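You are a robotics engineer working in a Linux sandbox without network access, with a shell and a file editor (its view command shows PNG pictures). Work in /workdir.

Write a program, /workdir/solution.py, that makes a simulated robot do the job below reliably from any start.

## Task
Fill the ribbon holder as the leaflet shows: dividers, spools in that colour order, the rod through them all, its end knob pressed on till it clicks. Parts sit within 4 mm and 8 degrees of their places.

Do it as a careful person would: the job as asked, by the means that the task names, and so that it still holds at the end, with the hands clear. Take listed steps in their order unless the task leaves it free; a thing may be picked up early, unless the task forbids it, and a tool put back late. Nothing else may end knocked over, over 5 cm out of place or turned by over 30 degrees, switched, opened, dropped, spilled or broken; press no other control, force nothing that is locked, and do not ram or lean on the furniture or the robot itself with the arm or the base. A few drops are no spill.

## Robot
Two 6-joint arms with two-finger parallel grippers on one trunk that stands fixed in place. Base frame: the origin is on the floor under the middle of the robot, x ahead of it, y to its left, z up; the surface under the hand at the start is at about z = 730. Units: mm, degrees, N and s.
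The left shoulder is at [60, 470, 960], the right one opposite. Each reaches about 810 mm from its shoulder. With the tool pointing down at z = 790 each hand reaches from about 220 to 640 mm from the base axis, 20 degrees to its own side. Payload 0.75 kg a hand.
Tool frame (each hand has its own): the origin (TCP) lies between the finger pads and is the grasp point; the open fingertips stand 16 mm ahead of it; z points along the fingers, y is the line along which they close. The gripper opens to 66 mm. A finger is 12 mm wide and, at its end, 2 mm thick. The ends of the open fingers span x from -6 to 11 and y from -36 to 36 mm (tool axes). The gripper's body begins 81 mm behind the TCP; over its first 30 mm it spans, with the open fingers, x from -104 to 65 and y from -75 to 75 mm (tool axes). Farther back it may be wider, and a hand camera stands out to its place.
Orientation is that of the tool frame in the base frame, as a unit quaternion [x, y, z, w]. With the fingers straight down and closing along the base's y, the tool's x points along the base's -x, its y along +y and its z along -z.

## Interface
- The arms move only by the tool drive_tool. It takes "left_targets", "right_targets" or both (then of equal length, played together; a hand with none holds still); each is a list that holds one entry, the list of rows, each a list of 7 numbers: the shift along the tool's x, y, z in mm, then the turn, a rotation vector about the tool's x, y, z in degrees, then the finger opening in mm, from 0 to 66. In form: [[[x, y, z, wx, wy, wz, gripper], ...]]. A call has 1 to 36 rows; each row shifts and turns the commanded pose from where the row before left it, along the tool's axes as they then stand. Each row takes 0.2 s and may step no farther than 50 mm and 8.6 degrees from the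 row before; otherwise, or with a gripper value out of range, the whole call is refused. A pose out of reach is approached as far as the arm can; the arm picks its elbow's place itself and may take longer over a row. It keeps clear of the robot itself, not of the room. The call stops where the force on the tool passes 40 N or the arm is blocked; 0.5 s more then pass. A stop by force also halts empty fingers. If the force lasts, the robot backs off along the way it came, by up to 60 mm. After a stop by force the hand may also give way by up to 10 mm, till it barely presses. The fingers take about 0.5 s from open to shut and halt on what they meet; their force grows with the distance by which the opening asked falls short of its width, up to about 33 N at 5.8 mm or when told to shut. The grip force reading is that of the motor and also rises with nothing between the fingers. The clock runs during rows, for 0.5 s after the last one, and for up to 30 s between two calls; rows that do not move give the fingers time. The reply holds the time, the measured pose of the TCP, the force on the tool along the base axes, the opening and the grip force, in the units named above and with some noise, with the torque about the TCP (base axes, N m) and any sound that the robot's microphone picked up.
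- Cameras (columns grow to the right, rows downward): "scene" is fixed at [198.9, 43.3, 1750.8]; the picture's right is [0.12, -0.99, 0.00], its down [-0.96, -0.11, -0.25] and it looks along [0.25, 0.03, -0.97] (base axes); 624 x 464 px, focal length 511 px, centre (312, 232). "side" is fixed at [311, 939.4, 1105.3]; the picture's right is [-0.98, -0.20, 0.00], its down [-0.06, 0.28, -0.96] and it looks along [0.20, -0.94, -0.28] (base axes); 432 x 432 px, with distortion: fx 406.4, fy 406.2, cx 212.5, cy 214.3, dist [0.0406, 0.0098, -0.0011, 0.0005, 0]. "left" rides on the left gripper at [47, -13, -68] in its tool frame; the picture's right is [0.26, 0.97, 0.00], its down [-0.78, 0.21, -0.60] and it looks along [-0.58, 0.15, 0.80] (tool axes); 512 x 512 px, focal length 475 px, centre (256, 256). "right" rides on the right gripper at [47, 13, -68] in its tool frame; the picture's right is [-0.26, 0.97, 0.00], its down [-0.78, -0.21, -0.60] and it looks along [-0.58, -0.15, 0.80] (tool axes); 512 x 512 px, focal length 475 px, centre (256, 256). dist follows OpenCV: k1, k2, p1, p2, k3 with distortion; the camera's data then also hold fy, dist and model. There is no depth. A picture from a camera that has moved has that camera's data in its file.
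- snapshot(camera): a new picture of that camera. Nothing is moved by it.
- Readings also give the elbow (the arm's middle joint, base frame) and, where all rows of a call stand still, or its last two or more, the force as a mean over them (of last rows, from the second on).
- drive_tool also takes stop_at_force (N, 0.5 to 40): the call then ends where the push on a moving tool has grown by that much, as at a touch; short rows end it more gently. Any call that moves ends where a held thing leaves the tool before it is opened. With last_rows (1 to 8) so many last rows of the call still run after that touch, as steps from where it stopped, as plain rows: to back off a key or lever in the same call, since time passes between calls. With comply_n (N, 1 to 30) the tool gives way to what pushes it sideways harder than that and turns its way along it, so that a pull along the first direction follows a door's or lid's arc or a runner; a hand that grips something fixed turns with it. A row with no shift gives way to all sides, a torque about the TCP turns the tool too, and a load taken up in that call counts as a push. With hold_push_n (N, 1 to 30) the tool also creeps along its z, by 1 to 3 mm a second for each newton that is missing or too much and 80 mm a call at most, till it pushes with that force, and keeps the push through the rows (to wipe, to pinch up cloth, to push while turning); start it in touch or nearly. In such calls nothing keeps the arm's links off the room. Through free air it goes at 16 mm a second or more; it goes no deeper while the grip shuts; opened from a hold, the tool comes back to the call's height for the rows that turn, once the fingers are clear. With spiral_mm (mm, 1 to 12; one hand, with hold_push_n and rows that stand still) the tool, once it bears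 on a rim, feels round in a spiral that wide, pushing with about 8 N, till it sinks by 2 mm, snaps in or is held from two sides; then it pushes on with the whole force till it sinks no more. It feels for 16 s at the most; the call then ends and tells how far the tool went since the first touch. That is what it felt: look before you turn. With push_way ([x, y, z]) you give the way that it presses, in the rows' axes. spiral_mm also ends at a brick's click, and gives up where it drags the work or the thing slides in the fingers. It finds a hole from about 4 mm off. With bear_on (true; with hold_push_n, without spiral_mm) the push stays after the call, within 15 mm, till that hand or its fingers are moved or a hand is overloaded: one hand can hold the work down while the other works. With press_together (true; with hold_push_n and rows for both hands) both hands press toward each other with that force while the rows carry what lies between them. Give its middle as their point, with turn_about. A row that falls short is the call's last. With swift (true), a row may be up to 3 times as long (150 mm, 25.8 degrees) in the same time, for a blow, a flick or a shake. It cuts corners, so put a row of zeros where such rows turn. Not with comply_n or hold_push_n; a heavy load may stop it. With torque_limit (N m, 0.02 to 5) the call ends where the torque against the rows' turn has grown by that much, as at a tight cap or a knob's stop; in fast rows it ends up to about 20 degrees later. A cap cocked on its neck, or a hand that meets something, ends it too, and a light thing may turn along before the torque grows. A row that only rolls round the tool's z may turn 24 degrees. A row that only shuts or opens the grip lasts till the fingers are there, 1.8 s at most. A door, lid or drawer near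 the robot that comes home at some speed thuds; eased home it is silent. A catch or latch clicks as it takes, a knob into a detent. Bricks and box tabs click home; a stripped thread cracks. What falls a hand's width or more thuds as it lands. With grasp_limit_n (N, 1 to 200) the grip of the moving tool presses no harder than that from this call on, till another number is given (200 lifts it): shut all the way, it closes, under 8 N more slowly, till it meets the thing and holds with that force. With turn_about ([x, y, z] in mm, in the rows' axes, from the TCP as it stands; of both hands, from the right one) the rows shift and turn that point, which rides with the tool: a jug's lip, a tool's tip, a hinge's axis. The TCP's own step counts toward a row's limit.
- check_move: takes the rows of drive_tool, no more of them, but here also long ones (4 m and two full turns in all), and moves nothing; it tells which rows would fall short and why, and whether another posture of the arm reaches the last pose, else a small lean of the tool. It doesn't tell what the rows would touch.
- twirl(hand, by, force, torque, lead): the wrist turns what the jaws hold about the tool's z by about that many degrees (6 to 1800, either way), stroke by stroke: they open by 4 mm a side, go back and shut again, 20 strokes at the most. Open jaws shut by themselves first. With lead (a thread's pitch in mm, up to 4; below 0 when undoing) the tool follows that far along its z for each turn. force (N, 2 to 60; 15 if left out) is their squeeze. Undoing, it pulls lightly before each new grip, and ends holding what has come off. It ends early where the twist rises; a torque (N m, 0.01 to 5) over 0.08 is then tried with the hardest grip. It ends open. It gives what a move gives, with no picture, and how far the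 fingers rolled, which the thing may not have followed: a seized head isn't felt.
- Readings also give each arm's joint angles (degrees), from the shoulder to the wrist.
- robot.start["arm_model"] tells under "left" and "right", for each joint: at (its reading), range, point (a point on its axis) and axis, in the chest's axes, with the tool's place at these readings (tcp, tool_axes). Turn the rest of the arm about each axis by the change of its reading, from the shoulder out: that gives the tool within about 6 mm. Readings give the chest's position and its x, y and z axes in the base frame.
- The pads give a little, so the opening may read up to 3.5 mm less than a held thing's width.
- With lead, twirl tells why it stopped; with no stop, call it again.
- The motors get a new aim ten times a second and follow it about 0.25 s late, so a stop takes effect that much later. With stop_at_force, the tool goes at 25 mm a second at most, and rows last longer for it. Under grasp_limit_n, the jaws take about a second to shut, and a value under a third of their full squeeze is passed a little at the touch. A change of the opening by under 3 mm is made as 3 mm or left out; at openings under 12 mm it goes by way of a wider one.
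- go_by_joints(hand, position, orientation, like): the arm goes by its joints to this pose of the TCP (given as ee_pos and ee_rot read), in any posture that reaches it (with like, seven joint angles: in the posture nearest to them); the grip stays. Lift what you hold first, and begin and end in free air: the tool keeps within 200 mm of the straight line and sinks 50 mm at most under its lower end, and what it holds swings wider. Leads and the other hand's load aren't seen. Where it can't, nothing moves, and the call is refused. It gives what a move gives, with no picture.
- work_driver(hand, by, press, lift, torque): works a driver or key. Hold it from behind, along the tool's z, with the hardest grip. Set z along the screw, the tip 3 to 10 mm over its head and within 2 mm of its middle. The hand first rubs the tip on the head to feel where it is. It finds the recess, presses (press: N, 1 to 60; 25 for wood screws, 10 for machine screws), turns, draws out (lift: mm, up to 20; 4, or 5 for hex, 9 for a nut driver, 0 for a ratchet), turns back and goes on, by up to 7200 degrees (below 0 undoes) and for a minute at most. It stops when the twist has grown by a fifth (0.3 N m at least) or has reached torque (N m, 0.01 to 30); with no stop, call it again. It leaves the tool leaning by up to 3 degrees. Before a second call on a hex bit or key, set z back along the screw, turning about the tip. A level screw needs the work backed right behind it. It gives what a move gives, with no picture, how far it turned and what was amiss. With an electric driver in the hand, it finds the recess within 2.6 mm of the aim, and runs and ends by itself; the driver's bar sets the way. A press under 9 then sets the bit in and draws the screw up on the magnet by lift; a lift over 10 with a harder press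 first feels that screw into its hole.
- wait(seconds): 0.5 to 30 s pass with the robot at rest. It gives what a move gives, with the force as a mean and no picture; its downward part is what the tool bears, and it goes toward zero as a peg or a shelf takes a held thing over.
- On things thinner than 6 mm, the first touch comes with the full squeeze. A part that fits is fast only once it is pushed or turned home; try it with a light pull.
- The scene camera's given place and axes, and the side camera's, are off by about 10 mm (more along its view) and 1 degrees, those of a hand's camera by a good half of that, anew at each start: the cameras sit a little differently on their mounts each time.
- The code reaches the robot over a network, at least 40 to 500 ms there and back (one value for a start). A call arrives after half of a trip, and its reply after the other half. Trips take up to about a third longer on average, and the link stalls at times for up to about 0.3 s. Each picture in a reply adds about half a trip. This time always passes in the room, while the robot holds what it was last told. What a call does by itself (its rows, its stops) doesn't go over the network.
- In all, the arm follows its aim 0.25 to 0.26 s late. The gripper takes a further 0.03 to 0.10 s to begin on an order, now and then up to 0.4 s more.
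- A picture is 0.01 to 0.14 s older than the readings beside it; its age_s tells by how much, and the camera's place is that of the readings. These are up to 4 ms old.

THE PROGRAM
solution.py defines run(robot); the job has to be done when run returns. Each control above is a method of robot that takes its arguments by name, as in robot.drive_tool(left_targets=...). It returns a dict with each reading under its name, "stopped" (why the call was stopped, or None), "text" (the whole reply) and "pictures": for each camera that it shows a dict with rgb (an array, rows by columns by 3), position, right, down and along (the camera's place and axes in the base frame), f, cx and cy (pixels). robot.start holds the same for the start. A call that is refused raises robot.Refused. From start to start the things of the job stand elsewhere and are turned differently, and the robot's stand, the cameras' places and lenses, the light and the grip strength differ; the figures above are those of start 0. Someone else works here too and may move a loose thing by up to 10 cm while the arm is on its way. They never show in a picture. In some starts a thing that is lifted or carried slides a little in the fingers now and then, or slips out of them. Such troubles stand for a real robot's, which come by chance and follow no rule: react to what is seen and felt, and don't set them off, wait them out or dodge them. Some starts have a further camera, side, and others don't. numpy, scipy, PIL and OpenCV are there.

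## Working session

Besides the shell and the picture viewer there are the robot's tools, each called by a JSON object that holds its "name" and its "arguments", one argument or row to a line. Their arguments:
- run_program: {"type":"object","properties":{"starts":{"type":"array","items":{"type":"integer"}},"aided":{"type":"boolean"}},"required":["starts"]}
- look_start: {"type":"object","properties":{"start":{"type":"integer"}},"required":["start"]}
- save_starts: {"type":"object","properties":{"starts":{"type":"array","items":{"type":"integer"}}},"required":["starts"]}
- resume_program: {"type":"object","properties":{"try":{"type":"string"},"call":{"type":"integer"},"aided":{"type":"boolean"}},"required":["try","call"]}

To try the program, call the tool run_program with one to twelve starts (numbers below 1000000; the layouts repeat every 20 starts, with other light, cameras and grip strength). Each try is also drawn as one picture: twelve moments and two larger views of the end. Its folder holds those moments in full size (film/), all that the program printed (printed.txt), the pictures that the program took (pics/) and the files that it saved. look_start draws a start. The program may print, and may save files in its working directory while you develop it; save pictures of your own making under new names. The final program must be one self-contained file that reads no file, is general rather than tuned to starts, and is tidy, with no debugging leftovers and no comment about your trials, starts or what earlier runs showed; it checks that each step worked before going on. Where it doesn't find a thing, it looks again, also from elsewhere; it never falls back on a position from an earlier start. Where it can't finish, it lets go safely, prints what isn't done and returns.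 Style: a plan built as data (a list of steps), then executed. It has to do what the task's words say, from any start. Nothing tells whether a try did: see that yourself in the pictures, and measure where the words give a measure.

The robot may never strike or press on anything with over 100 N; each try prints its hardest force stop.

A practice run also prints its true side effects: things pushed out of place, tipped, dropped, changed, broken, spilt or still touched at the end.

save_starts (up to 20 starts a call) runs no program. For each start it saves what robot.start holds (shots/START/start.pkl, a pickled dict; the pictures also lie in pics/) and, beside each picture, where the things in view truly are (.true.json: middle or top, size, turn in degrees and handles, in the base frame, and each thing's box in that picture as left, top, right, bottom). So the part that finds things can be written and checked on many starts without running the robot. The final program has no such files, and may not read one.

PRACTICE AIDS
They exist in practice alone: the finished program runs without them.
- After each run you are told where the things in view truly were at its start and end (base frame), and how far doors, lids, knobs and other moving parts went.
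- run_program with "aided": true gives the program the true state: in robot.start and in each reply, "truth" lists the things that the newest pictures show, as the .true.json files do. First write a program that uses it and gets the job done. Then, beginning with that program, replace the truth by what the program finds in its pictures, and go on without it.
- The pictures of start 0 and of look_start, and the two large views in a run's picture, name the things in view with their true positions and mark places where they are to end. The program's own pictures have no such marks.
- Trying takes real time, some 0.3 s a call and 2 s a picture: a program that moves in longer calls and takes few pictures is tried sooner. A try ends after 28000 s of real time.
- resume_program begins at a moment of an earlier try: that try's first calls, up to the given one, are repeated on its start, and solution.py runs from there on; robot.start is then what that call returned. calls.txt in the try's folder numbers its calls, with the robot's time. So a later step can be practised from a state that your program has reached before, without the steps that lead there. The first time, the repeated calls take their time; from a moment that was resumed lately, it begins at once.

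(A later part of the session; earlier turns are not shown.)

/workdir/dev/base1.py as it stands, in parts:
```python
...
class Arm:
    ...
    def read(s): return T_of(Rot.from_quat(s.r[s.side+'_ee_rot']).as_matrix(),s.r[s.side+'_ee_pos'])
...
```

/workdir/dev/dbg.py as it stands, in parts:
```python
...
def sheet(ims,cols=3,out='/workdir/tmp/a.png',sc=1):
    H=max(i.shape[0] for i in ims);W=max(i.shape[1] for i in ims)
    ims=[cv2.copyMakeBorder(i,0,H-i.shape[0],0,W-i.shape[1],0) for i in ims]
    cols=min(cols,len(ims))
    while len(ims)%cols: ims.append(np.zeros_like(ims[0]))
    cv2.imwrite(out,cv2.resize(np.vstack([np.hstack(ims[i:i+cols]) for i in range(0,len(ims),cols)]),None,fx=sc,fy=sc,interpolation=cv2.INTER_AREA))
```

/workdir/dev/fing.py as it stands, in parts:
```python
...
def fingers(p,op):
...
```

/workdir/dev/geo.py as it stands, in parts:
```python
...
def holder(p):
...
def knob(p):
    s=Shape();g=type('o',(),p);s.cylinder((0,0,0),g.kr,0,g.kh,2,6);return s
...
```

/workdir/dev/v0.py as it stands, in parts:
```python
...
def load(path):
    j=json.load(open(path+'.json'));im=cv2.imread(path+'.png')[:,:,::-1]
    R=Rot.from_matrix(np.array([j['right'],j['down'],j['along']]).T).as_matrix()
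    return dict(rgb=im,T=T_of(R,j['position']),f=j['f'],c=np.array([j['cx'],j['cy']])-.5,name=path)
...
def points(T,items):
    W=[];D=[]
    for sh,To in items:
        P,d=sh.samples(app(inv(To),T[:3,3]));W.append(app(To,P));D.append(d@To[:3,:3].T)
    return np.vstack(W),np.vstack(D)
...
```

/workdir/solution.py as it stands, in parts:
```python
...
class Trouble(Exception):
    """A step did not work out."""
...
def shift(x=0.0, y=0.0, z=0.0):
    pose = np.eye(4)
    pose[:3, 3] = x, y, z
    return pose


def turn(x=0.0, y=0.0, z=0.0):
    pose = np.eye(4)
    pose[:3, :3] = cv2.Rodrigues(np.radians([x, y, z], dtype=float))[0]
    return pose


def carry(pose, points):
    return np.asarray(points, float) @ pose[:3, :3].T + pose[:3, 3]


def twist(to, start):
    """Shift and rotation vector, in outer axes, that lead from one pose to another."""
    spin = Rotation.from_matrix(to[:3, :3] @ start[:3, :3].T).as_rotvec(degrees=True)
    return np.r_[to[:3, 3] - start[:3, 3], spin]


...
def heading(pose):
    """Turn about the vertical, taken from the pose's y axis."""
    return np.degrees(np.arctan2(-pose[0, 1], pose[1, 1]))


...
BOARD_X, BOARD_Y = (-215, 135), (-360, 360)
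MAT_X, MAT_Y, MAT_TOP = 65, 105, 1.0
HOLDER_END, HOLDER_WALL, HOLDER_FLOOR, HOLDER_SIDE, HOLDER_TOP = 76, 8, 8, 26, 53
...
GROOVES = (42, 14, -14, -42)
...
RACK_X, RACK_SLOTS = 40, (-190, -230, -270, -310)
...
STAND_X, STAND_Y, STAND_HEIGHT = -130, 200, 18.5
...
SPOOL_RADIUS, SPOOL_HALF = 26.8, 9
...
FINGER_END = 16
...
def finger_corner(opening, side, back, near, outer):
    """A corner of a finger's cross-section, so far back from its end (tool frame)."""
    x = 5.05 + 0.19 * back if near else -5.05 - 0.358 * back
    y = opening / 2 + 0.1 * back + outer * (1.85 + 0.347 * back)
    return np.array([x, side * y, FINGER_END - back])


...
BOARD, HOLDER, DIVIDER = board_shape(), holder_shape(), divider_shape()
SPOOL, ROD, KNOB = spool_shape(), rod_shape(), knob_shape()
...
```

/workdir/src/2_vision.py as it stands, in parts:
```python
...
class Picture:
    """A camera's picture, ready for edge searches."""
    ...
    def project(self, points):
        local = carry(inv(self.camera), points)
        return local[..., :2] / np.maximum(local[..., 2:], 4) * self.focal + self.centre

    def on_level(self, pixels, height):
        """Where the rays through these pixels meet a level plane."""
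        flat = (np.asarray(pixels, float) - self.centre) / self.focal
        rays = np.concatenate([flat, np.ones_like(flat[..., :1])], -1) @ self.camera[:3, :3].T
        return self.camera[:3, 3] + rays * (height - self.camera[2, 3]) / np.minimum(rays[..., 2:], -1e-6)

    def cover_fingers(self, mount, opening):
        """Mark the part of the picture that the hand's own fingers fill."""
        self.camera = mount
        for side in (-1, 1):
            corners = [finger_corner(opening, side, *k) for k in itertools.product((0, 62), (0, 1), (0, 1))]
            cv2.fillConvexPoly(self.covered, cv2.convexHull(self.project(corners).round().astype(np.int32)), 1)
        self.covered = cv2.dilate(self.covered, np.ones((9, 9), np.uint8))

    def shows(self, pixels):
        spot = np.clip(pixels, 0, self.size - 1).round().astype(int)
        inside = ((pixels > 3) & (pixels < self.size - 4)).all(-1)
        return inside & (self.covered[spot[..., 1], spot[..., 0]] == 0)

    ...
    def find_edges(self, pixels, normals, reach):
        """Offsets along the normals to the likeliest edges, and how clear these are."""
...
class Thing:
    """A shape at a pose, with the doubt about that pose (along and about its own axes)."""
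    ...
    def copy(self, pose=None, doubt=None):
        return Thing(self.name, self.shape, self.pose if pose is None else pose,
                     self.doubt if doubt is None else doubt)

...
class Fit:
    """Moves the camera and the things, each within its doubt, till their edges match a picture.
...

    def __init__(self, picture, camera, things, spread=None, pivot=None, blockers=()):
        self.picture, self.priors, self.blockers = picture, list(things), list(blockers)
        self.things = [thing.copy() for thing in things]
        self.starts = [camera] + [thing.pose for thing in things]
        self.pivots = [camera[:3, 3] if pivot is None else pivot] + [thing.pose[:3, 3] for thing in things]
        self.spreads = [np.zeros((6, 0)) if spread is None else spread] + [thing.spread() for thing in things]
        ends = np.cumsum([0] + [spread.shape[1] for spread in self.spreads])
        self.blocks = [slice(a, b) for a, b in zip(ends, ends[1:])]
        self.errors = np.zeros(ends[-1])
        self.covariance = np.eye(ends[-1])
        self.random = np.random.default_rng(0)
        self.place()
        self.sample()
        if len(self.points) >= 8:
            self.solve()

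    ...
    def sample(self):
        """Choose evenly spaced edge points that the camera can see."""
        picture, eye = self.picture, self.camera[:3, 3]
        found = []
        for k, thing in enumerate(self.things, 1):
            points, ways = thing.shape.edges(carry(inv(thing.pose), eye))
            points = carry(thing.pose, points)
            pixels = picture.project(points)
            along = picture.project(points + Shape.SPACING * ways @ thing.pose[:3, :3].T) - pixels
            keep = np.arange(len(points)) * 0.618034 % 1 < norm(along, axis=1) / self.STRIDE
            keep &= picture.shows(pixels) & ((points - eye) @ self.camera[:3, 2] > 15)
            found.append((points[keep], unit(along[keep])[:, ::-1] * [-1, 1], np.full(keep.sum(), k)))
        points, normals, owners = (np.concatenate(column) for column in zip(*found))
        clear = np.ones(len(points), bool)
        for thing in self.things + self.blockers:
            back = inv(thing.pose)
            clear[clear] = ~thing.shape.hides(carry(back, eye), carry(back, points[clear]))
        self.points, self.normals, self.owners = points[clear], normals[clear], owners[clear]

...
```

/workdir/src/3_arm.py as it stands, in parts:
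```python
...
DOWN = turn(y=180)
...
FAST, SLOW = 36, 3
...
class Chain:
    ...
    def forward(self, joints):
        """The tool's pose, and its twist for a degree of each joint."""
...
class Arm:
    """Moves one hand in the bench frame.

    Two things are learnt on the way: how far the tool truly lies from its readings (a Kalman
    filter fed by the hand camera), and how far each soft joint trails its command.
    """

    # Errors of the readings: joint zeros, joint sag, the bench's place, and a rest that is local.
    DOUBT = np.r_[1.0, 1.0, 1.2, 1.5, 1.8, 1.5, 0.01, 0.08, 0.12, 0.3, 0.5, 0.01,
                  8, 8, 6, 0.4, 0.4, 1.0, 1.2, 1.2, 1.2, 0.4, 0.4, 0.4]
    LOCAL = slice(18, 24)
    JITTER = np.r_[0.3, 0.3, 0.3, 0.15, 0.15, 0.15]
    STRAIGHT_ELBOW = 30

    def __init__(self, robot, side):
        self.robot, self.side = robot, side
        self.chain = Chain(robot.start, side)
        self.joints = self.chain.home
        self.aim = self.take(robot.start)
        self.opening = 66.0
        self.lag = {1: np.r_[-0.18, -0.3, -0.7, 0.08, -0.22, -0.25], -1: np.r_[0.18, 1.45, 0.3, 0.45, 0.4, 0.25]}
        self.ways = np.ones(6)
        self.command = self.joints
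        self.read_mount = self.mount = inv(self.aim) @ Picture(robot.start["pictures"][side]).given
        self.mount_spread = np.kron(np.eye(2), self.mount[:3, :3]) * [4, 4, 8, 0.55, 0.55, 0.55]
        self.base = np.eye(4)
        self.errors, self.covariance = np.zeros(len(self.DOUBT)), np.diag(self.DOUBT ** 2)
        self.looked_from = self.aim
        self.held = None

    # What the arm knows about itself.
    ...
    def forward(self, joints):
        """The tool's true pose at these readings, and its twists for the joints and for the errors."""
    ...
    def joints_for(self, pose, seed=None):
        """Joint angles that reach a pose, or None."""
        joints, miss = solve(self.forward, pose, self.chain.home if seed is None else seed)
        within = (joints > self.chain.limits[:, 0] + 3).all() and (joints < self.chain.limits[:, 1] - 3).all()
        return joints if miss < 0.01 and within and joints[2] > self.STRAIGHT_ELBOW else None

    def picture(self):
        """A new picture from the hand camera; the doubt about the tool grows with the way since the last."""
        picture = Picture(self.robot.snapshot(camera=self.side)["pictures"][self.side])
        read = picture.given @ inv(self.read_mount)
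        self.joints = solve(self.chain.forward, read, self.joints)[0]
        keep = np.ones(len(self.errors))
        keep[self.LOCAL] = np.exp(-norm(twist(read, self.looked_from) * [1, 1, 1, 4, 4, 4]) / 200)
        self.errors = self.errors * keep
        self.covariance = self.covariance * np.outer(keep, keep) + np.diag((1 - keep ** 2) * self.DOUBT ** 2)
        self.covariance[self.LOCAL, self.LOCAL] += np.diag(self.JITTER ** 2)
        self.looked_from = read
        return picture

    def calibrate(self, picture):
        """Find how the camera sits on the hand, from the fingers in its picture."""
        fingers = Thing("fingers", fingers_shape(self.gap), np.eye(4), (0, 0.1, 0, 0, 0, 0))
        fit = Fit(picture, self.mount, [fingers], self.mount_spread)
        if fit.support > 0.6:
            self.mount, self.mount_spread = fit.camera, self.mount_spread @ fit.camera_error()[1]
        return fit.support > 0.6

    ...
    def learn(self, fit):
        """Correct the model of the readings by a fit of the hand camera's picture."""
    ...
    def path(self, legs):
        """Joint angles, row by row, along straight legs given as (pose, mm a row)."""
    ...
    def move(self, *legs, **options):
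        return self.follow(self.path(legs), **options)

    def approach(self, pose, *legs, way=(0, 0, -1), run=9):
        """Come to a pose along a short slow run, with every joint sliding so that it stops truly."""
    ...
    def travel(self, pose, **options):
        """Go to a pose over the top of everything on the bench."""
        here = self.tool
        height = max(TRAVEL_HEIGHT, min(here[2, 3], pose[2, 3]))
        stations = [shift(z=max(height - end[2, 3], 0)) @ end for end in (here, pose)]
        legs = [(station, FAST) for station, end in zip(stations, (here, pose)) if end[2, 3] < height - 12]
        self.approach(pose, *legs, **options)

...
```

View /workdir/tmp/a.png

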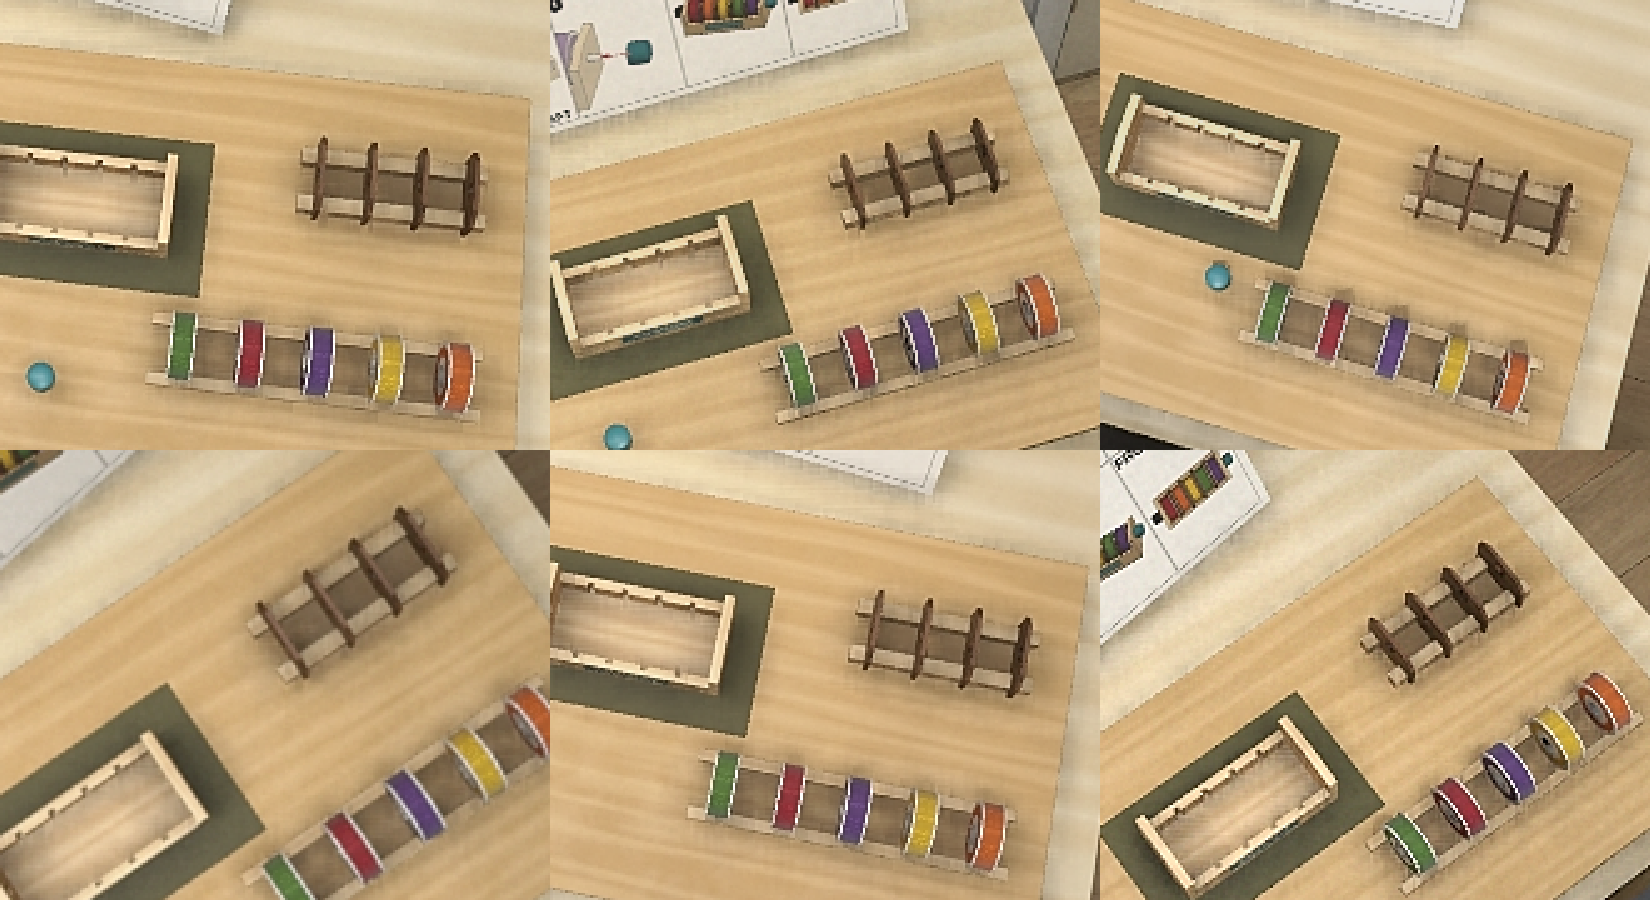

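```bash
cd /workdir && python3 - <<'E'
import re
s=open('src/2_vision.py').read()
old=s[s.index('    def cover_fingers'):s.index('    def shows')]
new='''    def cover(self, points):
        """Keep the outline of these points out of later searches."""
        hull = cv2.convexHull(self.project(points).round().astype(np.int32))
        cv2.polylines(cv2.fillConvexPoly(self.covered, hull, 1), [hull], True, 1, 9)

    def cover_fingers(self, mount, opening):
        self.camera = mount
        for side in (-1, 1):
            self.cover([finger_corner(opening, side, *k) for k in itertools.product((0, 62), (0, 1), (0, 1))])

'''
s=s.replace(old,new)
s=s.replace("def __init__(self, picture, camera, things, spread=None, pivot=None, blockers=()):\n        self.picture, self.priors, self.blockers = picture, list(things), list(blockers)","def __init__(self, picture, camera, things, spread=None, pivot=None):\n        self.picture = picture")
s=s.replace("for thing in self.things + self.blockers:","for thing in self.things:")
open('src/2_vision.py','w').write(s)
s=open('src/3_arm.py').read()
s=s.replace('''np.r_[1.0, 1.0, 1.2, 1.5, 1.8, 1.5, 0.01, 0.08, 0.12, 0.3, 0.5, 0.01,
                  8, 8, 6, 0.4, 0.4, 1.0,''','''np.r_[0.6, 0.6, 0.8, 2.2, 2.2, 3.2, 0.01, 0.06, 0.1, 0.3, 0.4, 0.01,
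                  18, 18, 5, 0.3, 0.3, 1.1,''')
s=s.replace("        self.held = None\n","        self.held, self.hold = None, np.eye(4)\n")
open('src/3_arm.py','w').write(s)
E
cat > src/4_bench.py <<'E'

# ------------------------------------------------------------------ the bench

BOARD_HEIGHT = 739
WOOD = np.array([210, 175, 125.0])
# Hue, its leeway, and the ranges of saturation and brightness, once the board is balanced to WOOD.
COLOURS = {
    "red": (355, 11, 0.45, 1, 0.25, 1), "orange": (19, 6, 0.6, 1, 0.52, 1), "yellow": (46, 6, 0.58, 1, 0.45, 1),
    "green": (92, 20, 0.3, 1, 0.2, 1), "purple": (272, 25, 0.22, 1, 0.18, 1), "teal": (187, 18, 0.22, 1, 0.2, 1),
    "brown": (22, 10, 0.3, 0.75, 0.1, 0.45), "black": (0, 180, 0, 0.25, 0, 0.33),
}


class Part(Thing):
    """A loose thing, with its colour and its width in the fingers."""

    def __init__(self, name, shape, colour, width, doubt):
        super().__init__(name, shape, None, doubt)
        self.colour, self.width = colour, width


def find_mat(picture):
    """The pose, in the base frame, of the dark mat that frames the holder."""
    step, margin = 4, 35
    spots = np.stack(np.meshgrid(np.arange(0, 900, step), np.arange(-700, 700, step), BOARD_HEIGHT,
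                                 indexing="ij"), -1)[:, :, 0]
    top = cv2.remap(cv2.GaussianBlur(np.log(picture.light[..., 0] + 400), (0, 0), 1),
                    np.float32(picture.project(spots)), None, cv2.INTER_LINEAR, borderMode=cv2.BORDER_REPLICATE)
    patch = spots[:2 * margin + 1, :2 * margin + 1] - spots[margin, margin]
    found = []
    for angle in range(-90, 90, 4):
        x, y, _ = np.moveaxis(abs(carry(turn(z=-angle), patch)), -1, 0)
        dark = (x < MAT_X) & (y < MAT_Y) & ((x > 40) | (y > HOLDER_END + 4))
        likeness = cv2.matchTemplate(top, np.float32(~dark), cv2.TM_CCOEFF_NORMED)
        row, column = np.unravel_index(likeness.argmax(), likeness.shape)
        found.append((likeness[row, column], shift(*spots[row + margin, column + margin]) @ turn(z=angle)))
    return max(found, key=lambda entry: entry[0])[1]


def blobs(picture, colour, height):
    """Patches of a colour over the board, the largest first, each as points at this height."""
    pixels = np.stack(np.meshgrid(*map(np.arange, picture.size)), -1)
    spots = picture.on_level(pixels, height)
    outside = np.maximum(abs(spots[..., 0] - np.mean(BOARD_X)) - np.ptp(BOARD_X) / 2, abs(spots[..., 1]) - BOARD_Y[1])
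    clear = picture.covered == 0
    if ((outside < 0) & clear).sum() < 2000:
        return []
    board = picture.rgb[(outside < 0) & clear]
    wood = np.median(board[board[:, 0] >= np.percentile(board[:, 0], 30)], axis=0)
    hue, saturation, value = cv2.split(cv2.cvtColor(np.float32(picture.rgb * WOOD / wood / 255), cv2.COLOR_RGB2HSV))
    centre, leeway, pale, rich, dark, bright = COLOURS[colour]
    mask = (abs((hue - centre + 180) % 360 - 180) <= leeway) & (saturation >= pale) & (saturation <= rich)
    mask &= (value >= dark) & (np.minimum(value, 1) <= bright) & clear & (outside < 60)
    count, labels = cv2.connectedComponents(cv2.dilate(np.uint8(mask), np.ones((3, 3), np.uint8)))
    area = (norm(spots - picture.camera[:3, 3], axis=-1) / picture.focal[0]) ** 2 * mask
    sizes = np.bincount(labels.ravel(), area.ravel(), count)
    return [spots[(labels == k) & mask] for k in np.argsort(-sizes) if sizes[k] > 40]


class Bench:
    """Both arms, and what is known about the things on the board."""

    def __init__(self, robot):
        self.robot = robot
        self.left, self.right = self.arms = Arm(robot, "left"), Arm(robot, "right")
        self.board = Thing("board", BOARD, np.eye(4))
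        self.holder = Thing("holder", HOLDER, shift(z=MAT_TOP), (1, 1, 0, 0, 0, 0.7))
        self.dividers = [Part(f"divider {k + 1}", DIVIDER, "brown", 4, (1, 0.7, 0.3, 2, 0.3, 1)) for k in range(4)]
        self.spools = {colour: Part(f"{colour} spool", SPOOL, colour, 18, (1.5, 1.5, 0.4, 0.5, 0, 2))
                       for colour in ("red", "orange", "yellow", "green", "purple")}
        self.rod = Part("rod", ROD, "black", 22, (0.7, 2, 0.5, 0.5, 0, 0.5))
        self.knob = Part("knob", KNOB, "teal", 22, (2, 2, 0.5, 0, 0, 0))
        self.parts = [*self.dividers, *self.spools.values(), self.rod, self.knob]
        self.overhead = None

    def lying(self):
        """The things whose place is known and that no hand holds."""
        held = [arm.held for arm in self.arms]
        return [self.board, self.holder] + [part for part in self.parts if part.pose is not None and part not in held]

    def park(self, arm):
        """Take a hand to its own side, out of the other's way and out of the scene camera's view."""
        rest = arm.base @ shift(270, 500 if arm is self.left else -500, BOARD_HEIGHT + 240) @ DOWN
        here = arm.tool
        if norm(rest[:3, 3] - here[:3, 3]) > 50:
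            arm.move((shift(z=max(rest[2, 3] - 90 - here[2, 3], 0)) @ here, FAST), (rest, FAST))

    def scene_picture(self):
        for arm in self.arms:
            self.park(arm)
        picture = Picture(self.robot.snapshot(camera="scene")["pictures"]["scene"])
        if self.overhead is not None:
            picture.camera = self.overhead
        return picture

    def find_board(self):
        picture = self.scene_picture()
        mat = find_mat(picture)
        things = [self.board, self.holder.copy(doubt=(4, 4, 0, 0, 0, 4))]
        fit = max((Fit(picture, inv(mat @ turn(z=angle)) @ picture.given, things,
                       np.diag([5, 5, 15, 1, 1, 2.5]), np.zeros(3)) for angle in (0, 180)), key=lambda f: f.matches)
        if fit.support < 0.6:
            raise Trouble("the work board was not found")
        picture.camera = self.overhead = fit.camera
        self.holder.pose = fit.things[1].pose
        pixels = picture.project([(0, 0, 0), (0, 300, 0), (0, -300, 0)])
        picture.camera = picture.given
        middle, left, right = picture.on_level(pixels, BOARD_HEIGHT)
        for arm in self.arms:
            arm.base = inv(shift(*middle) @ turn(z=np.degrees(np.arctan2(*(left - right)[:2] * [-1, 1]))))
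        picture.camera = self.overhead
        for divider, y in zip(self.dividers, RACK_SLOTS):
            divider.pose = shift(RACK_X, y)
        self.rod.pose = shift(STAND_X, STAND_Y + 75, STAND_HEIGHT)
        for colour, spool in self.spools.items():
            x, y, _ = blobs(picture, colour, 40)[0].mean(0)
            spool.pose = shift(x, y, SPOOL_RADIUS)
        x, y, _ = blobs(picture, "teal", 14)[0].mean(0)
        self.knob.pose = shift(x, y)
        fit = Fit(picture, self.overhead, [t.copy(doubt=np.array(t.doubt) * [3, 3, 0, 0, 0, 1]) for t in self.lying()])
        for thing, fitted in zip(self.lying(), fit.things):
            thing.pose = fitted.pose

    def vantage(self, arm, point, distance):
        """A pose within reach from which the hand camera looks at a point."""
        shoulder = carry(arm.base, arm.chain.points[1])
        bearing = np.degrees(np.arctan2(*(point - shoulder)[1::-1]))
        for extra, lean in itertools.product((0, 40, 80, 130), (0, 10, 20)):
            pose = turn(z=bearing * 0.6) @ turn(y=-lean) @ DOWN
            camera = pose @ arm.mount
            pose = shift(*(point - camera[:3, 3] - (distance + extra) * camera[:3, 2])) @ pose
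            if arm.joints_for(pose) is not None:
                return pose
        raise Trouble(f"the {arm.side} camera cannot get a view")

    def look(self, arm, focus=None, doubt=None):
        """Take a picture with a hand camera and bring the arm and all things in view up to date."""
        picture = arm.picture()
        picture.cover_fingers(arm.mount, arm.gap)
        if arm.held:
            self.look_at_held(arm, picture)
            picture.cover(carry(arm.hold, arm.held.shape.corners))
        things = self.lying()
        guesses = [thing.copy(doubt=doubt if thing is focus else None) for thing in things]
        for widen in (1, 2.5):
            fit = arm.fit(picture, guesses, widen)
            if fit.support > 0.55:
                break
        for thing, fitted in zip(things, fit.things):
            thing.seen, thing.support = fitted.seen, fitted.support
        if fit.support > 0.55 and fit.matches > 25:
            arm.learn(fit)
            for thing, fitted in zip(things, fit.things):
                if fitted.seen > 15 and fitted.support > 0.5:
                    thing.pose = fitted.pose
        return picture

    def look_at_held(self, arm, picture):
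        part = arm.held
        fit = Fit(picture, arm.mount, [part.copy(arm.hold, part.play)])
        part.seen, part.support = fit.things[0].seen, fit.things[0].support
        if part.support > 0.5:
            arm.hold = fit.things[0].pose
E
cat > dev/hooks.py <<'E'

# ---------------- dev hooks
import pickle, time, os
np.set_printoptions(suppress=True, linewidth=200, precision=1)
DEV = dict(n=0, calls=0, log=[], truth=None, t=0)
def say(*a):
    with open('dev.txt', 'a') as f: print('[c%d t%.0f]' % (DEV['calls'], DEV['t']), *a, file=f)
class Rec:
    def __init__(s, robot): s.r = robot; s.start = robot.start; s.Refused = robot.Refused
    def __getattr__(s, name):
        if name.startswith('__') or name == 'r': raise AttributeError(name)
        f = getattr(s.r, name)
        def call(**kw):
            r = f(**kw); DEV['calls'] += 1; DEV['t'] = r.get('clock', DEV['t'])
            if r.get('truth'): DEV['truth'] = r['truth']
            extra = [l for l in r['text'].split('\n') if not l.startswith(('left', 'right', 'chest', 'clock'))]
            if name != 'snapshot' and (extra or r['stopped']): say('  TEXT', r['stopped'], extra)
            return r
        return call
    def __getstate__(s): return {}
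def overlay(fits, label):
    p = fits[-1].picture; keep = p.camera
    im = (255 * (p.rgb[:, :, ::-1] / 255) ** .75).astype(np.uint8).copy()
    for fit in fits:
        p.camera = fit.camera
        if len(fit.points) >= 8:
            px = p.project(fit.points); off, w = p.find_edges(px, fit.normals, 3)
            for q, a, o in zip(px, w, off):
                cv2.circle(im, tuple((q * 16).astype(int)), 14, (255, 0, 0) if a < .2 else (0, 255, 0) if abs(o) < 1 else (0, 0, 255), -1, cv2.LINE_AA, 4)
    p.camera = keep
    if im.shape[0] == im.shape[1]: im = im[::-1, ::-1].copy()
    cv2.putText(im, label, (3, 18), 0, .65, (0, 255, 255), 2)
    cv2.imwrite('v%03d.jpg' % DEV['calls'], im, [1, 88])
_fit_init = Fit.__init__
FITS = []
def _fit(self, *a, **k): _fit_init(self, *a, **k); FITS.append(self)
Fit.__init__ = _fit
_look = Bench.look
def look(self, arm, *a, **k):
    FITS.clear(); T0 = arm.tool; h0 = arm.hold; e0 = arm.errors.copy()
    try: return _look(self, arm, *a, **k)
    finally:
        if FITS:
            f = FITS[-1]; held = [x for x in FITS[:-1] if len(x.things) == 1][-1:]
            say('  look', arm.side[0], 'n%d sup%.2f' % (len(f.points), f.support), 'dtool', twist(arm.tool, T0),
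                ' '.join('%s:%d/%.2f' % (t.name.replace('divider ', 'd').replace(' spool', ''), t.seen, t.support) for t in f.things if t.seen > 10),
                ('HELD %d/%.2f %s' % (held[0].things[0].seen, held[0].things[0].support, twist(inv(h0) @ arm.hold, np.eye(4)))) if held and arm.held else '')
            overlay(held + [f], '%d %s' % (DEV['calls'], arm.side))
Bench.look = look
def P(pose): return twist(pose, np.eye(4))
def checkpoint(bench, name):
    say('CHECKPOINT', name); pickle.dump((bench, DEV['calls']), open('cp_%s.pkl' % name, 'wb'))
def restore(robot, path):
    bench, DEV['calls'] = pickle.load(open(path, 'rb'))
    bench.robot = robot
    for a in bench.arms: a.robot = robot
    return bench
E
cat > dev/e5.py <<'E'

def gripping(part, lean):
    if part.shape is DIVIDER:
        return shift(-14, 0, 27) @ turn(y=-lean) @ DOWN @ shift(z=-FINGER_END)
    return turn(y=-lean) @ shift(z=SPOOL_RADIUS - 10) @ DOWN @ shift(z=-FINGER_END)

def upright(pose):
    return shift(*pose[:3, 3]) @ turn(z=heading(pose))

def pick(bench, arm, part, lean):
    grip = gripping(part, lean)
    arm.opening = part.width + 32
    arm.travel(shift(z=32) @ upright(part.pose) @ grip)
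    bench.look(arm, part, np.array(part.doubt) * 2)
    say('part', P(part.pose))
    arm.approach(upright(part.pose) @ grip)
    bench.look(arm, part)
    say('part', P(part.pose), 'miss', twist(arm.tool, upright(part.pose) @ grip))
    arm.grip(0)
    hold = inv(arm.tool) @ part.pose
    hold = shift(hold[0, 3], 0, hold[2, 3]) @ turn(y=np.degrees(np.arctan2(hold[0, 2], hold[2, 2])))
    arm.held, arm.hold = part, hold
    part.play = (1.5, 0.7, 1.5, 1.5, 2, 0.7) if part.shape is DIVIDER else (1.5, 0.7, 1.5, 1.5, 0, 1)
    say('gap', arm.gap, arm.reply[arm.side + '_grip_force'])
    arm.move((shift(z=20) @ arm.tool, 7), (shift(z=60) @ arm.tool, FAST))

def release(bench, arm, opening):
    part = arm.held
    part.pose = arm.tool @ arm.hold
    arm.grip(opening)
    arm.held = None
    arm.move((shift(z=14) @ arm.tool, 7), (shift(z=35) @ arm.tool, FAST))

def run(robot):
    robot = Rec(robot)
    bench = Bench(robot)
    L, R = bench.arms
    for arm in bench.arms:
        arm.calibrate(Picture(robot.start['pictures'][arm.side]))
    bench.find_board()
    for t in bench.lying(): say(t.name, P(t.pose))
    y0 = carry(L.base, [300, 0, 0])[1]
    spot = shift(-178, y0)
    L.travel(bench.vantage(L, np.array([-20, 0, 0.]), 280)); bench.look(L); bench.park(L)
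    R.travel(bench.vantage(R, np.array([-50, -200, 0.]), 280)); bench.look(R)
    R.travel(shift(z=20) @ spot @ gripping(bench.dividers[0], 10)); bench.look(R)
    for part, gy in zip(bench.dividers[:2], GROOVES):
        pick(bench, R, part, 20)
        R.travel(shift(z=8) @ spot @ inv(R.hold)); bench.look(R)
        R.approach(shift(z=4) @ spot @ inv(R.hold), run=4); say('over', P(R.tool @ R.hold), R.force)
        R.move((shift(z=-3) @ spot @ inv(R.hold), 2), free=False); say('down', P(R.tool @ R.hold), R.force)
        bench.look(R); say('down', P(R.tool @ R.hold), R.force)
        release(bench, R, 36)
        part.pose = upright(shift(z=-part.pose[2, 3]) @ part.pose)
        bench.look(R, part); say('stands', P(part.pose))
        bench.park(R)
        pick(bench, L, part, 10)
        goal = lambda z: bench.holder.pose @ shift(0, gy, HOLDER_FLOOR + z) @ inv(L.hold)
        where = lambda: P(inv(bench.holder.pose @ shift(0, gy, HOLDER_FLOOR)) @ L.tool @ L.hold)
        L.travel(goal(30)); bench.look(L); say('over', where(), L.force)
        L.approach(goal(22), run=6); say('over', where(), L.force); bench.look(L); say('over', where(), L.force)
        checkpoint(bench, 'over%d' % gy)
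        for k in range(4):
            if abs(where()[1]) < .4 and abs(where()[0]) < .7: break
            L.approach(goal(22), run=6); say('again', where(), L.force)
        for z in (17, 13, 6, -1):
            L.move((goal(z), 2), free=False); say('in', z, where(), L.force)
            if z == 13: bench.look(L); say('seen', where())
            if where()[2] > z + 4: break
        release(bench, L, 16)
        L.opening = 50; L.move((shift(-20, 0, 20) @ L.tool, FAST))
        bench.look(L, part); say('final', P(inv(bench.holder.pose) @ part.pose), P(bench.holder.pose))
        bench.park(L)
E
cat > dev/b.sh <<'E'
#!/bin/bash
# b.sh experiment.py : dev build
cd /workdir; cat src/[1-4]_*.py dev/hooks.py "$@" > solution.py; python3 -m py_compile solution.py; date
E
chmod +x dev/b.sh; dev/b.sh dev/e5.py
```

```text
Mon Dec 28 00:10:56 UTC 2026
```

{"name": "run_program", "arguments": {
  "starts": [0,12]
}}

```text
start 0: the program crashed; ended at 63 s after 35 calls; force stops 0; side effects: ribbon divider0 is still touched; picture: runs/007_start0/film.png
truly, at the start (base frame, mm): ribbon spool middle [380.0, -25.0, 765.0], turned 0.0 degrees; ribbon spool middle [380.0, -181.0, 765.0], turned 0.0 degrees; ribbon spool middle [380.0, -129.0, 765.0], turned 0.0 degrees; ribbon spool middle [380.0, 27.0, 765.0], turned 0.0 degrees; ribbon spool middle [380.0, -77.0, 765.0], turned 0.0 degrees; divider middle [530.0, -68.0, 759.0], turned -90.0 degrees; divider middle [530.0, -108.0, 759.0], turned -90.0 degrees; divider middle [530.0, -148.0, 759.0], turned -90.0 degrees; divider middle [530.0, -188.0, 759.0], turned -90.0 degrees; spool rod middle [360.0, 324.0, 757.0], turned -179.0 degrees; end knob middle [346.0, 133.0, 748.0], turned 7.0 degrees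; ribbon work board middle [450.0, 122.0, 744.0], turned -90.0 degrees; ribbon holder middle [490.0, 122.0, 767.0], turned -90.0 degrees
truly, at the end (base frame, mm): ribbon spool middle [380.0, -25.0, 765.0], turned 0.0 degrees; ribbon spool middle [380.0, -181.0, 765.0], turned 0.0 degrees; ribbon spool middle [380.0, -129.0, 765.0], turned 0.0 degrees; ribbon spool middle [380.0, 27.0, 765.0], turned 0.0 degrees; ribbon spool middle [380.0, -77.0, 765.0], turned 0.0 degrees; divider middle [488.0, 162.0, 788.0], turned -90.0 degrees; divider middle [530.0, -108.0, 759.0], turned -90.0 degrees; divider middle [530.0, -148.0, 759.0], turned -90.0 degrees; divider middle [530.0, -188.0, 759.0], turned -90.0 degrees; spool rod middle [360.0, 324.0, 757.0], turned -179.0 degrees; end knob middle [346.0, 133.0, 748.0], turned 7.0 degrees; ribbon holder middle [490.0, 122.0, 767.0], turned -90.0 degrees; ribbon work board middle [450.0, 122.0, 744.0], turned -90.0 degrees; ribbon holder leaflet middle [784.0, 212.0, 863.0], turned -100.0 degrees; picture work board middle [620.0, 122.0, 408.0], turned -90.0 degrees
Traceback (most recent call last):
  File "solution.py", line 1021, in run
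    checkpoint(bench, 'over%d' % gy)
    ~~~~~~~~~~^^^^^^^^^^^^^^^^^^^^^^
  File "solution.py", line 954, in checkpoint
    say('CHECKPOINT', name); pickle.dump((bench, DEV['calls']), open('cp_%s.pkl' % name, 'wb'))
                             ~~~~~~~~~~~^^^^^^^^^^^^^^^^^^^^^^^^^^^^^^^^^^^^^^^^^^^^^^^^^^^^^^^
_pickle.PicklingError: Can't pickle <class '<run_path>.Bench'>: import of module '<run_path>' failed

start 12: the program crashed; ended at 23 s after 10 calls; force stops 0; side effects: none; picture: runs/007_start12/film.png
truly, at the start (base frame, mm): ribbon spool middle [380.0, 25.0, 765.0], turned 0.0 degrees; ribbon spool middle [380.0, -131.0, 765.0], turned 0.0 degrees; ribbon spool middle [380.0, -79.0, 765.0], turned 0.0 degrees; ribbon spool middle [380.0, 77.0, 765.0], turned 0.0 degrees; ribbon spool middle [380.0, -27.0, 765.0], turned 0.0 degrees; divider middle [530.0, -18.0, 759.0], turned -90.0 degrees; divider middle [530.0, -58.0, 759.0], turned -90.0 degrees; divider middle [530.0, -98.0, 759.0], turned -90.0 degrees; divider middle [530.0, -138.0, 759.0], turned -90.0 degrees; spool rod middle [360.0, 374.0, 757.0], turned -179.0 degrees; end knob middle [402.0, 276.0, 748.0], turned -127.0 degrees; ribbon work board middle [450.0, 172.0, 744.0], turned -90.0 degrees; ribbon holder middle [490.0, 172.0, 767.0], turned -90.0 degrees
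truly, at the end (base frame, mm): ribbon spool middle [380.0, 25.0, 765.0], turned 0.0 degrees; ribbon spool middle [380.0, -131.0, 765.0], turned 0.0 degrees; ribbon spool middle [380.0, -79.0, 765.0], turned 0.0 degrees; ribbon spool middle [380.0, 77.0, 765.0], turned 0.0 degrees; ribbon spool middle [380.0, -27.0, 765.0], turned 0.0 degrees; divider middle [530.0, -18.0, 759.0], turned -90.0 degrees; divider middle [530.0, -58.0, 759.0], turned -90.0 degrees; divider middle [530.0, -98.0, 759.0], turned -90.0 degrees; divider middle [530.0, -138.0, 759.0], turned -90.0 degrees; spool rod middle [360.0, 374.0, 757.0], turned -179.0 degrees; end knob middle [402.0, 276.0, 748.0], turned -127.0 degrees; ribbon work board middle [450.0, 172.0, 744.0], turned -90.0 degrees; ribbon holder middle [490.0, 172.0, 767.0], turned -90.0 degrees; leaf pane middle [446.0, 658.0, 739.0], turned 0.0 degrees; leaf pane middle [444.0, 742.0, 739.0], turned -94.0 degrees; leaf pane middle [552.0, 646.0, 739.0], turned 144.0 degrees
Traceback (most recent call last):
  File "solution.py", line 1007, in run
    pick(bench, R, part, 20)
    ~~~~^^^^^^^^^^^^^^^^^^^^
  File "solution.py", line 972, in pick
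    arm.travel(shift(z=32) @ upright(part.pose) @ grip)
    ~~~~~~~~~~^^^^^^^^^^^^^^^^^^^^^^^^^^^^^^^^^^^^^^^^^
  File "solution.py", line 735, in travel
    self.approach(pose, *legs, **options)
    ~~~~~~~~~~~~~^^^^^^^^^^^^^^^^^^^^^^^^
  File "solution.py", line 720, in approach
    path = self.path([*legs, (shift(*-run * np.array(way)) @ pose, FAST)])
  File "solution.py", line 690, in path
    raise Trouble(f"the {self.side} hand does not reach that far")
<run_path>.Trouble: the right hand does not reach that far
```

```bash
cd /workdir && cat runs/007_start0/dev.txt; cat > dev/v.py <<'E'
import sys,glob,cv2,numpy as np,re
# v.py run cols scale [first last | list]
sys.path.insert(0,'/workdir/dev');from dbg import sheet
fs=sorted(glob.glob('/workdir/runs/'+sys.argv[1]+'/v*.jpg'),key=lambda f:int(re.findall(r'v(\d+)',f)[-1]));n=[int(re.findall(r'v(\d+)',f)[-1]) for f in fs]
sel=[]
for a in sys.argv[4:] or ['0-9999']:
    lo,hi=(a.split('-')*2)[:2];sel+=[f for f,k in zip(fs,n) if int(lo)<=k<=int(hi)]
sheet([cv2.imread(f) for f in sel],int(sys.argv[2]),sc=float(sys.argv[3]))
E
python3 dev/v.py 007_start0 4 .8
```

```text
[c3 t6] board [0. 0. 0. 0. 0. 0.]
[c3 t6] holder [ 0.4  0.2  1.   0.   0.  -0.3]
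[c3 t6] divider 1 [  39.4 -189.1    0.     0.     0.     0. ]
[c3 t6] divider 2 [  39.2 -229.8    0.     0.     0.    -0.1]
[c3 t6] divider 3 [  39.  -269.6    0.     0.     0.    -0.1]
[c3 t6] divider 4 [  39.7 -309.9    0.     0.     0.    -0.1]
[c3 t6] red spool [-109.8 -146.5   26.8    0.     0.    -1.8]
[c3 t6] orange spool [-109.  -304.1   26.8    0.     0.     1.4]
[c3 t6] yellow spool [-114.9 -252.3   26.8    0.     0.    -0.8]
[c3 t6] green spool [-108.9  -92.7   26.8    0.     0.    -0.3]
[c3 t6] purple spool [-109.6 -201.1   26.8    0.     0.    -0.6]
[c3 t6] rod [-129.8  275.2   18.5    0.     0.     0. ]
[c3 t6] knob [-142.9   11.3    0.     0.     0.     0. ]
[c5 t10]   look l n735 sup0.83 dtool [  4.1 -16.9  -2.    1.   -2.4   0.3] board:270/0.89 holder:412/0.81 d1:17/0.82 green:20/0.50 knob:16/1.00 
[c8 t18]   look r n1330 sup0.75 dtool [  7.2 -25.7  -0.2  -1.9   1.4   0.3] board:560/0.83 holder:41/0.70 d1:53/0.70 d2:56/0.56 d3:55/0.57 d4:36/0.67 red:29/0.91 orange:191/0.78 yellow:115/0.44 purple:194/0.77 
[c10 t22]   look r n1267 sup0.76 dtool [-0.2  4.5 -0.2 -0.1 -0.1 -0.5] board:434/0.59 holder:192/0.79 d1:49/0.80 d2:47/0.80 d3:17/0.83 red:238/0.85 green:229/0.90 purple:61/0.94 
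[c12 t26]   look r n518 sup0.74 dtool [-0.2 -0.  -0.5  0.3 -0.2  0.5] board:281/0.69 d1:117/0.88 d2:94/0.68 d3:26/0.94 
[c12 t26] part [  39.2 -189.9    0.9    0.4    0.    -0. ]
[c14 t28]   look r n468 sup0.71 dtool [-0.   0.4 -0.4 -0.2 -0.2  0.2] board:265/0.65 d1:138/0.83 d2:59/0.67 
[c14 t28] part [  38.5 -189.7    0.9    0.2    0.1    0.1] miss [ 0.1 -0.1 -0.9 -0.2  0.  -0. ]
[c15 t30] gap 3.1 32.8
[c18 t36]   look r n127 sup0.77 dtool [ 0.6  0.8  1.1 -0.3  0.2 -0.2] board:105/0.84 purple:22/0.45 HELD 62/0.92 [ 0.6  0.4  0.5  0.3 -0.5  0.1]
[c19 t38] over [-177.2 -105.8    3.5    0.1   -0.4    0.1] [-0.6 -0.1  2.1]
[c20 t39] down [-176.3 -104.2    3.    -0.    -0.4    0.6] [ -5.  -12.3   9.4]
[c21 t39]   look r n88 sup0.90 dtool [ 0.2  0.2 -0.4 -0.1 -0.1  0. ] board:87/0.90 HELD 61/0.85 [ 0.6 -0.4  0.6 -1.1 -1.   0.7]
[c21 t39] down [-175.5 -104.4    3.2   -1.2   -1.4    1.3] [ -5.  -12.3   9.4]
[c24 t42]   look r n750 sup0.79 dtool [ 2.  -0.  -1.3 -0.2  0.1 -0. ] board:283/0.70 holder:32/0.75 d1:133/0.84 red:168/0.80 green:110/0.97 purple:13/0.77 
[c24 t42] stands [-174.  -105.     0.4    0.     0.1    0.7]
[c27 t52]   look l n796 sup0.72 dtool [-0.7 -0.3 -0.3 -0.4  0.1 -0.3] board:206/0.62 holder:229/0.78 d1:135/0.71 green:226/0.76 
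[c27 t52] part [-174.1 -104.7    0.5   -0.4    0.3    0.7]
[c29 t54]   look l n799 sup0.74 dtool [ 0.5 -0.1  0.1  0.1  0.  -0.1] board:209/0.63 holder:150/0.82 d1:177/0.69 green:255/0.80 
[c29 t54] part [-174.  -104.6    0.5   -0.2    0.4    0.7] miss [ 1.1 -0.  -0.7  0.2 -0.2 -0.2]
[c30 t55] gap 3.1 33.2
[c33 t61]   look l n282 sup0.89 dtool [ 0.3 -3.7  0.5  0.   0.2 -0.2] board:41/0.98 holder:241/0.88 HELD 65/0.94 [ 0.7 -0.3  1.7  0.5 -1.7 -0.1]
[c33 t61] over [ 0.7 -5.9 33.9  0.2 -1.3 -0.1] [ 0.  -1.3  2.5]
[c34 t63] over [-2.9 -2.8 22.1  0.1  0.1 -0.2] [ 0.6 -2.   3.6]
[c35 t63]   look l n233 sup0.88 dtool [ 0.3 -0.2 -0.1 -0.   0.  -0.1] board:25/1.00 holder:208/0.87 HELD 65/0.80 [-0.  -0.   0.6  0.2 -0.4 -0.1]
[c35 t63] over [-2.9 -3.  22.6  0.2 -0.3 -0.3] [ 0.6 -2.   3.6]
[c35 t63] CHECKPOINT over42
```

View /workdir/tmp/a.png

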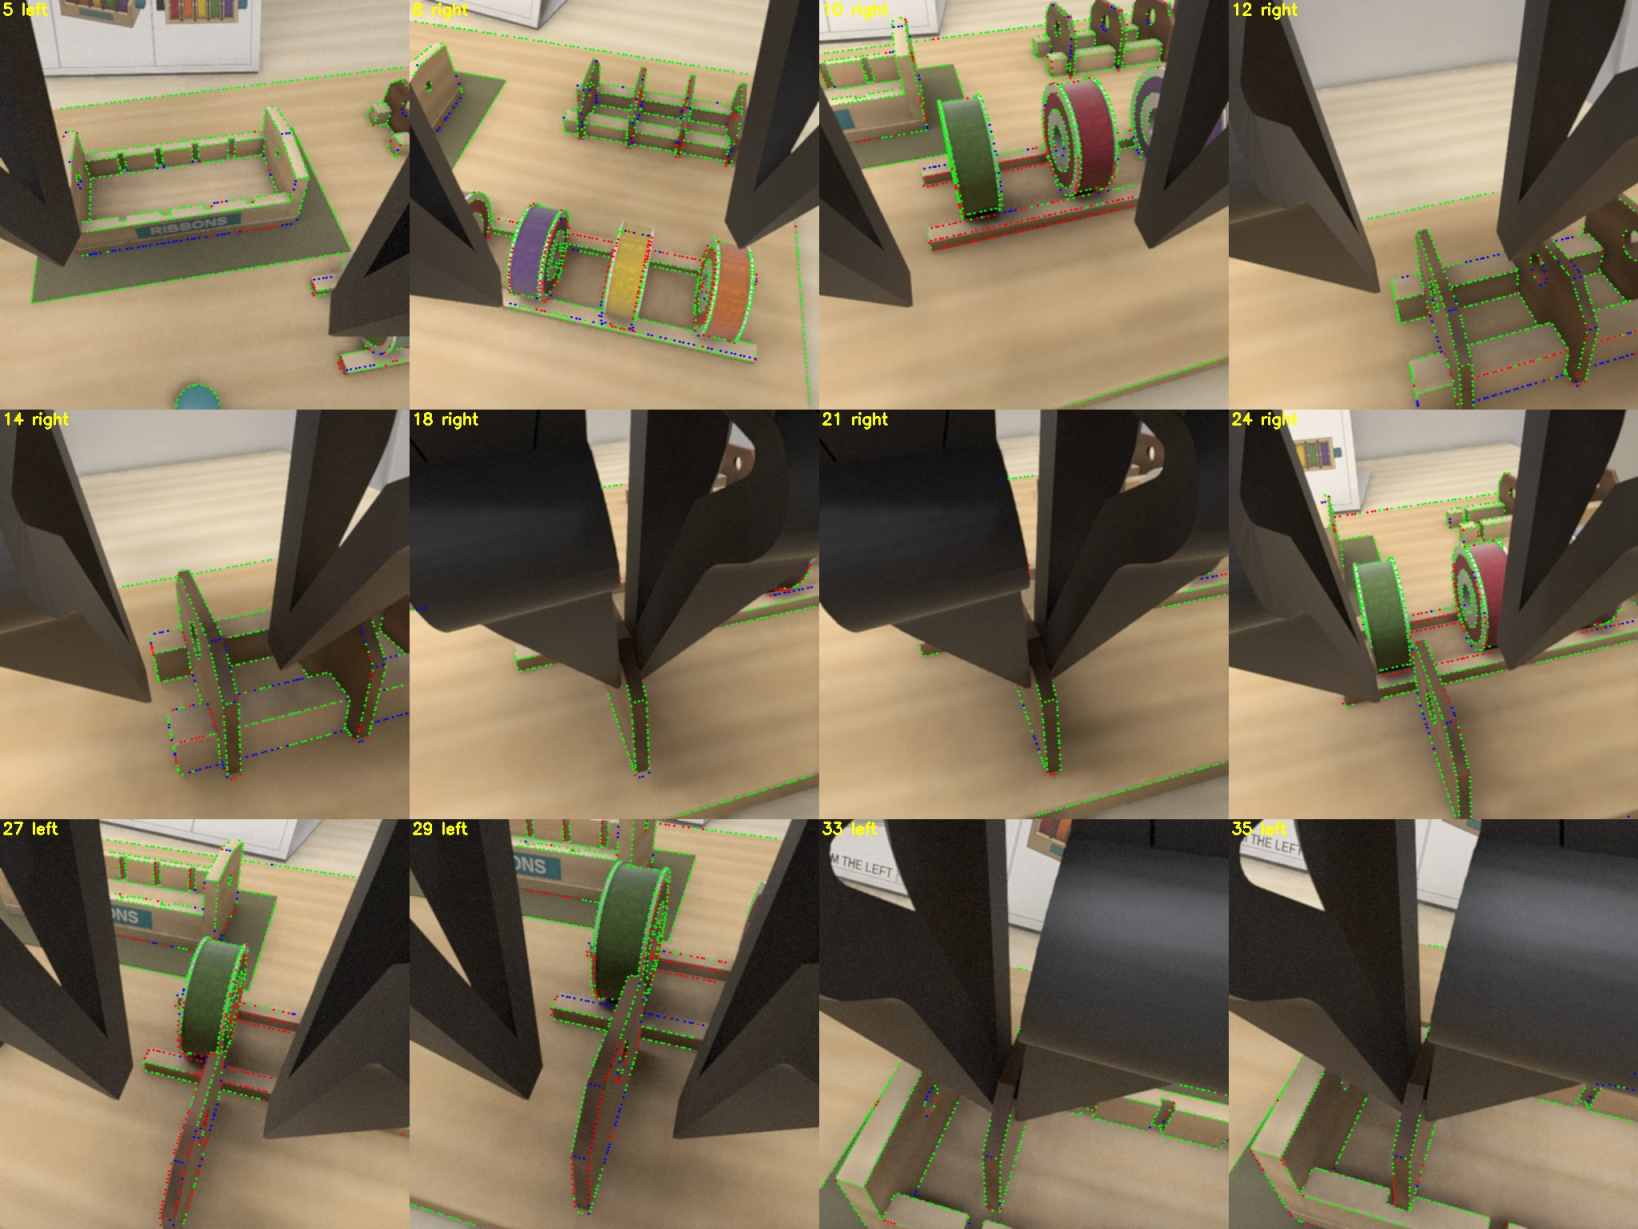

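```bash
cd /workdir && cat > dev/e6.py <<'E'

def run(robot):
    robot = Rec(robot)
    bench = Bench(robot); OUT=[]; rng=np.random.default_rng(1)
    for arm,s in zip(bench.arms,(1,-1)): arm.base=inv(shift(490,122,739))
    for arm in bench.arms: bench.park(arm)
    try:
      for arm,spots in zip(bench.arms,([(-178,-110,10),(0,42,10),(0,-42,15),(-130,283,0),(20,0,25)],[(-178,-110,10),(26,-190,25),(26,-310,15),(-110,-250,10)])):
        for x,y,lean in spots*2:
            for k in range(4):
                pose=shift(x,y,125)@shift(*rng.uniform(-3,3,3))@turn(y=-lean)@DOWN
                lag={w:v.copy() for w,v in arm.lag.items()};q0=arm.joints
                if k==0: arm.approach(pose)
                else: arm.approach(pose,run=6)
                r=arm.reply
                OUT.append(dict(side=arm.side,k=k,q0=q0,want=arm.joints_for(pose,arm.joints),q=arm.joints,cmd=arm.command,ways=arm.ways,lag=lag,miss=twist(arm.tool,pose),J=arm.chain.forward(arm.joints)[1],F=np.r_[arm.force,r[arm.side+'_torque']]))
        bench.park(arm)
    finally: pickle.dump(OUT,open('out.pkl','wb'))
E
dev/b.sh dev/e6.py
```

```text
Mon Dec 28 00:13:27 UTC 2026
```

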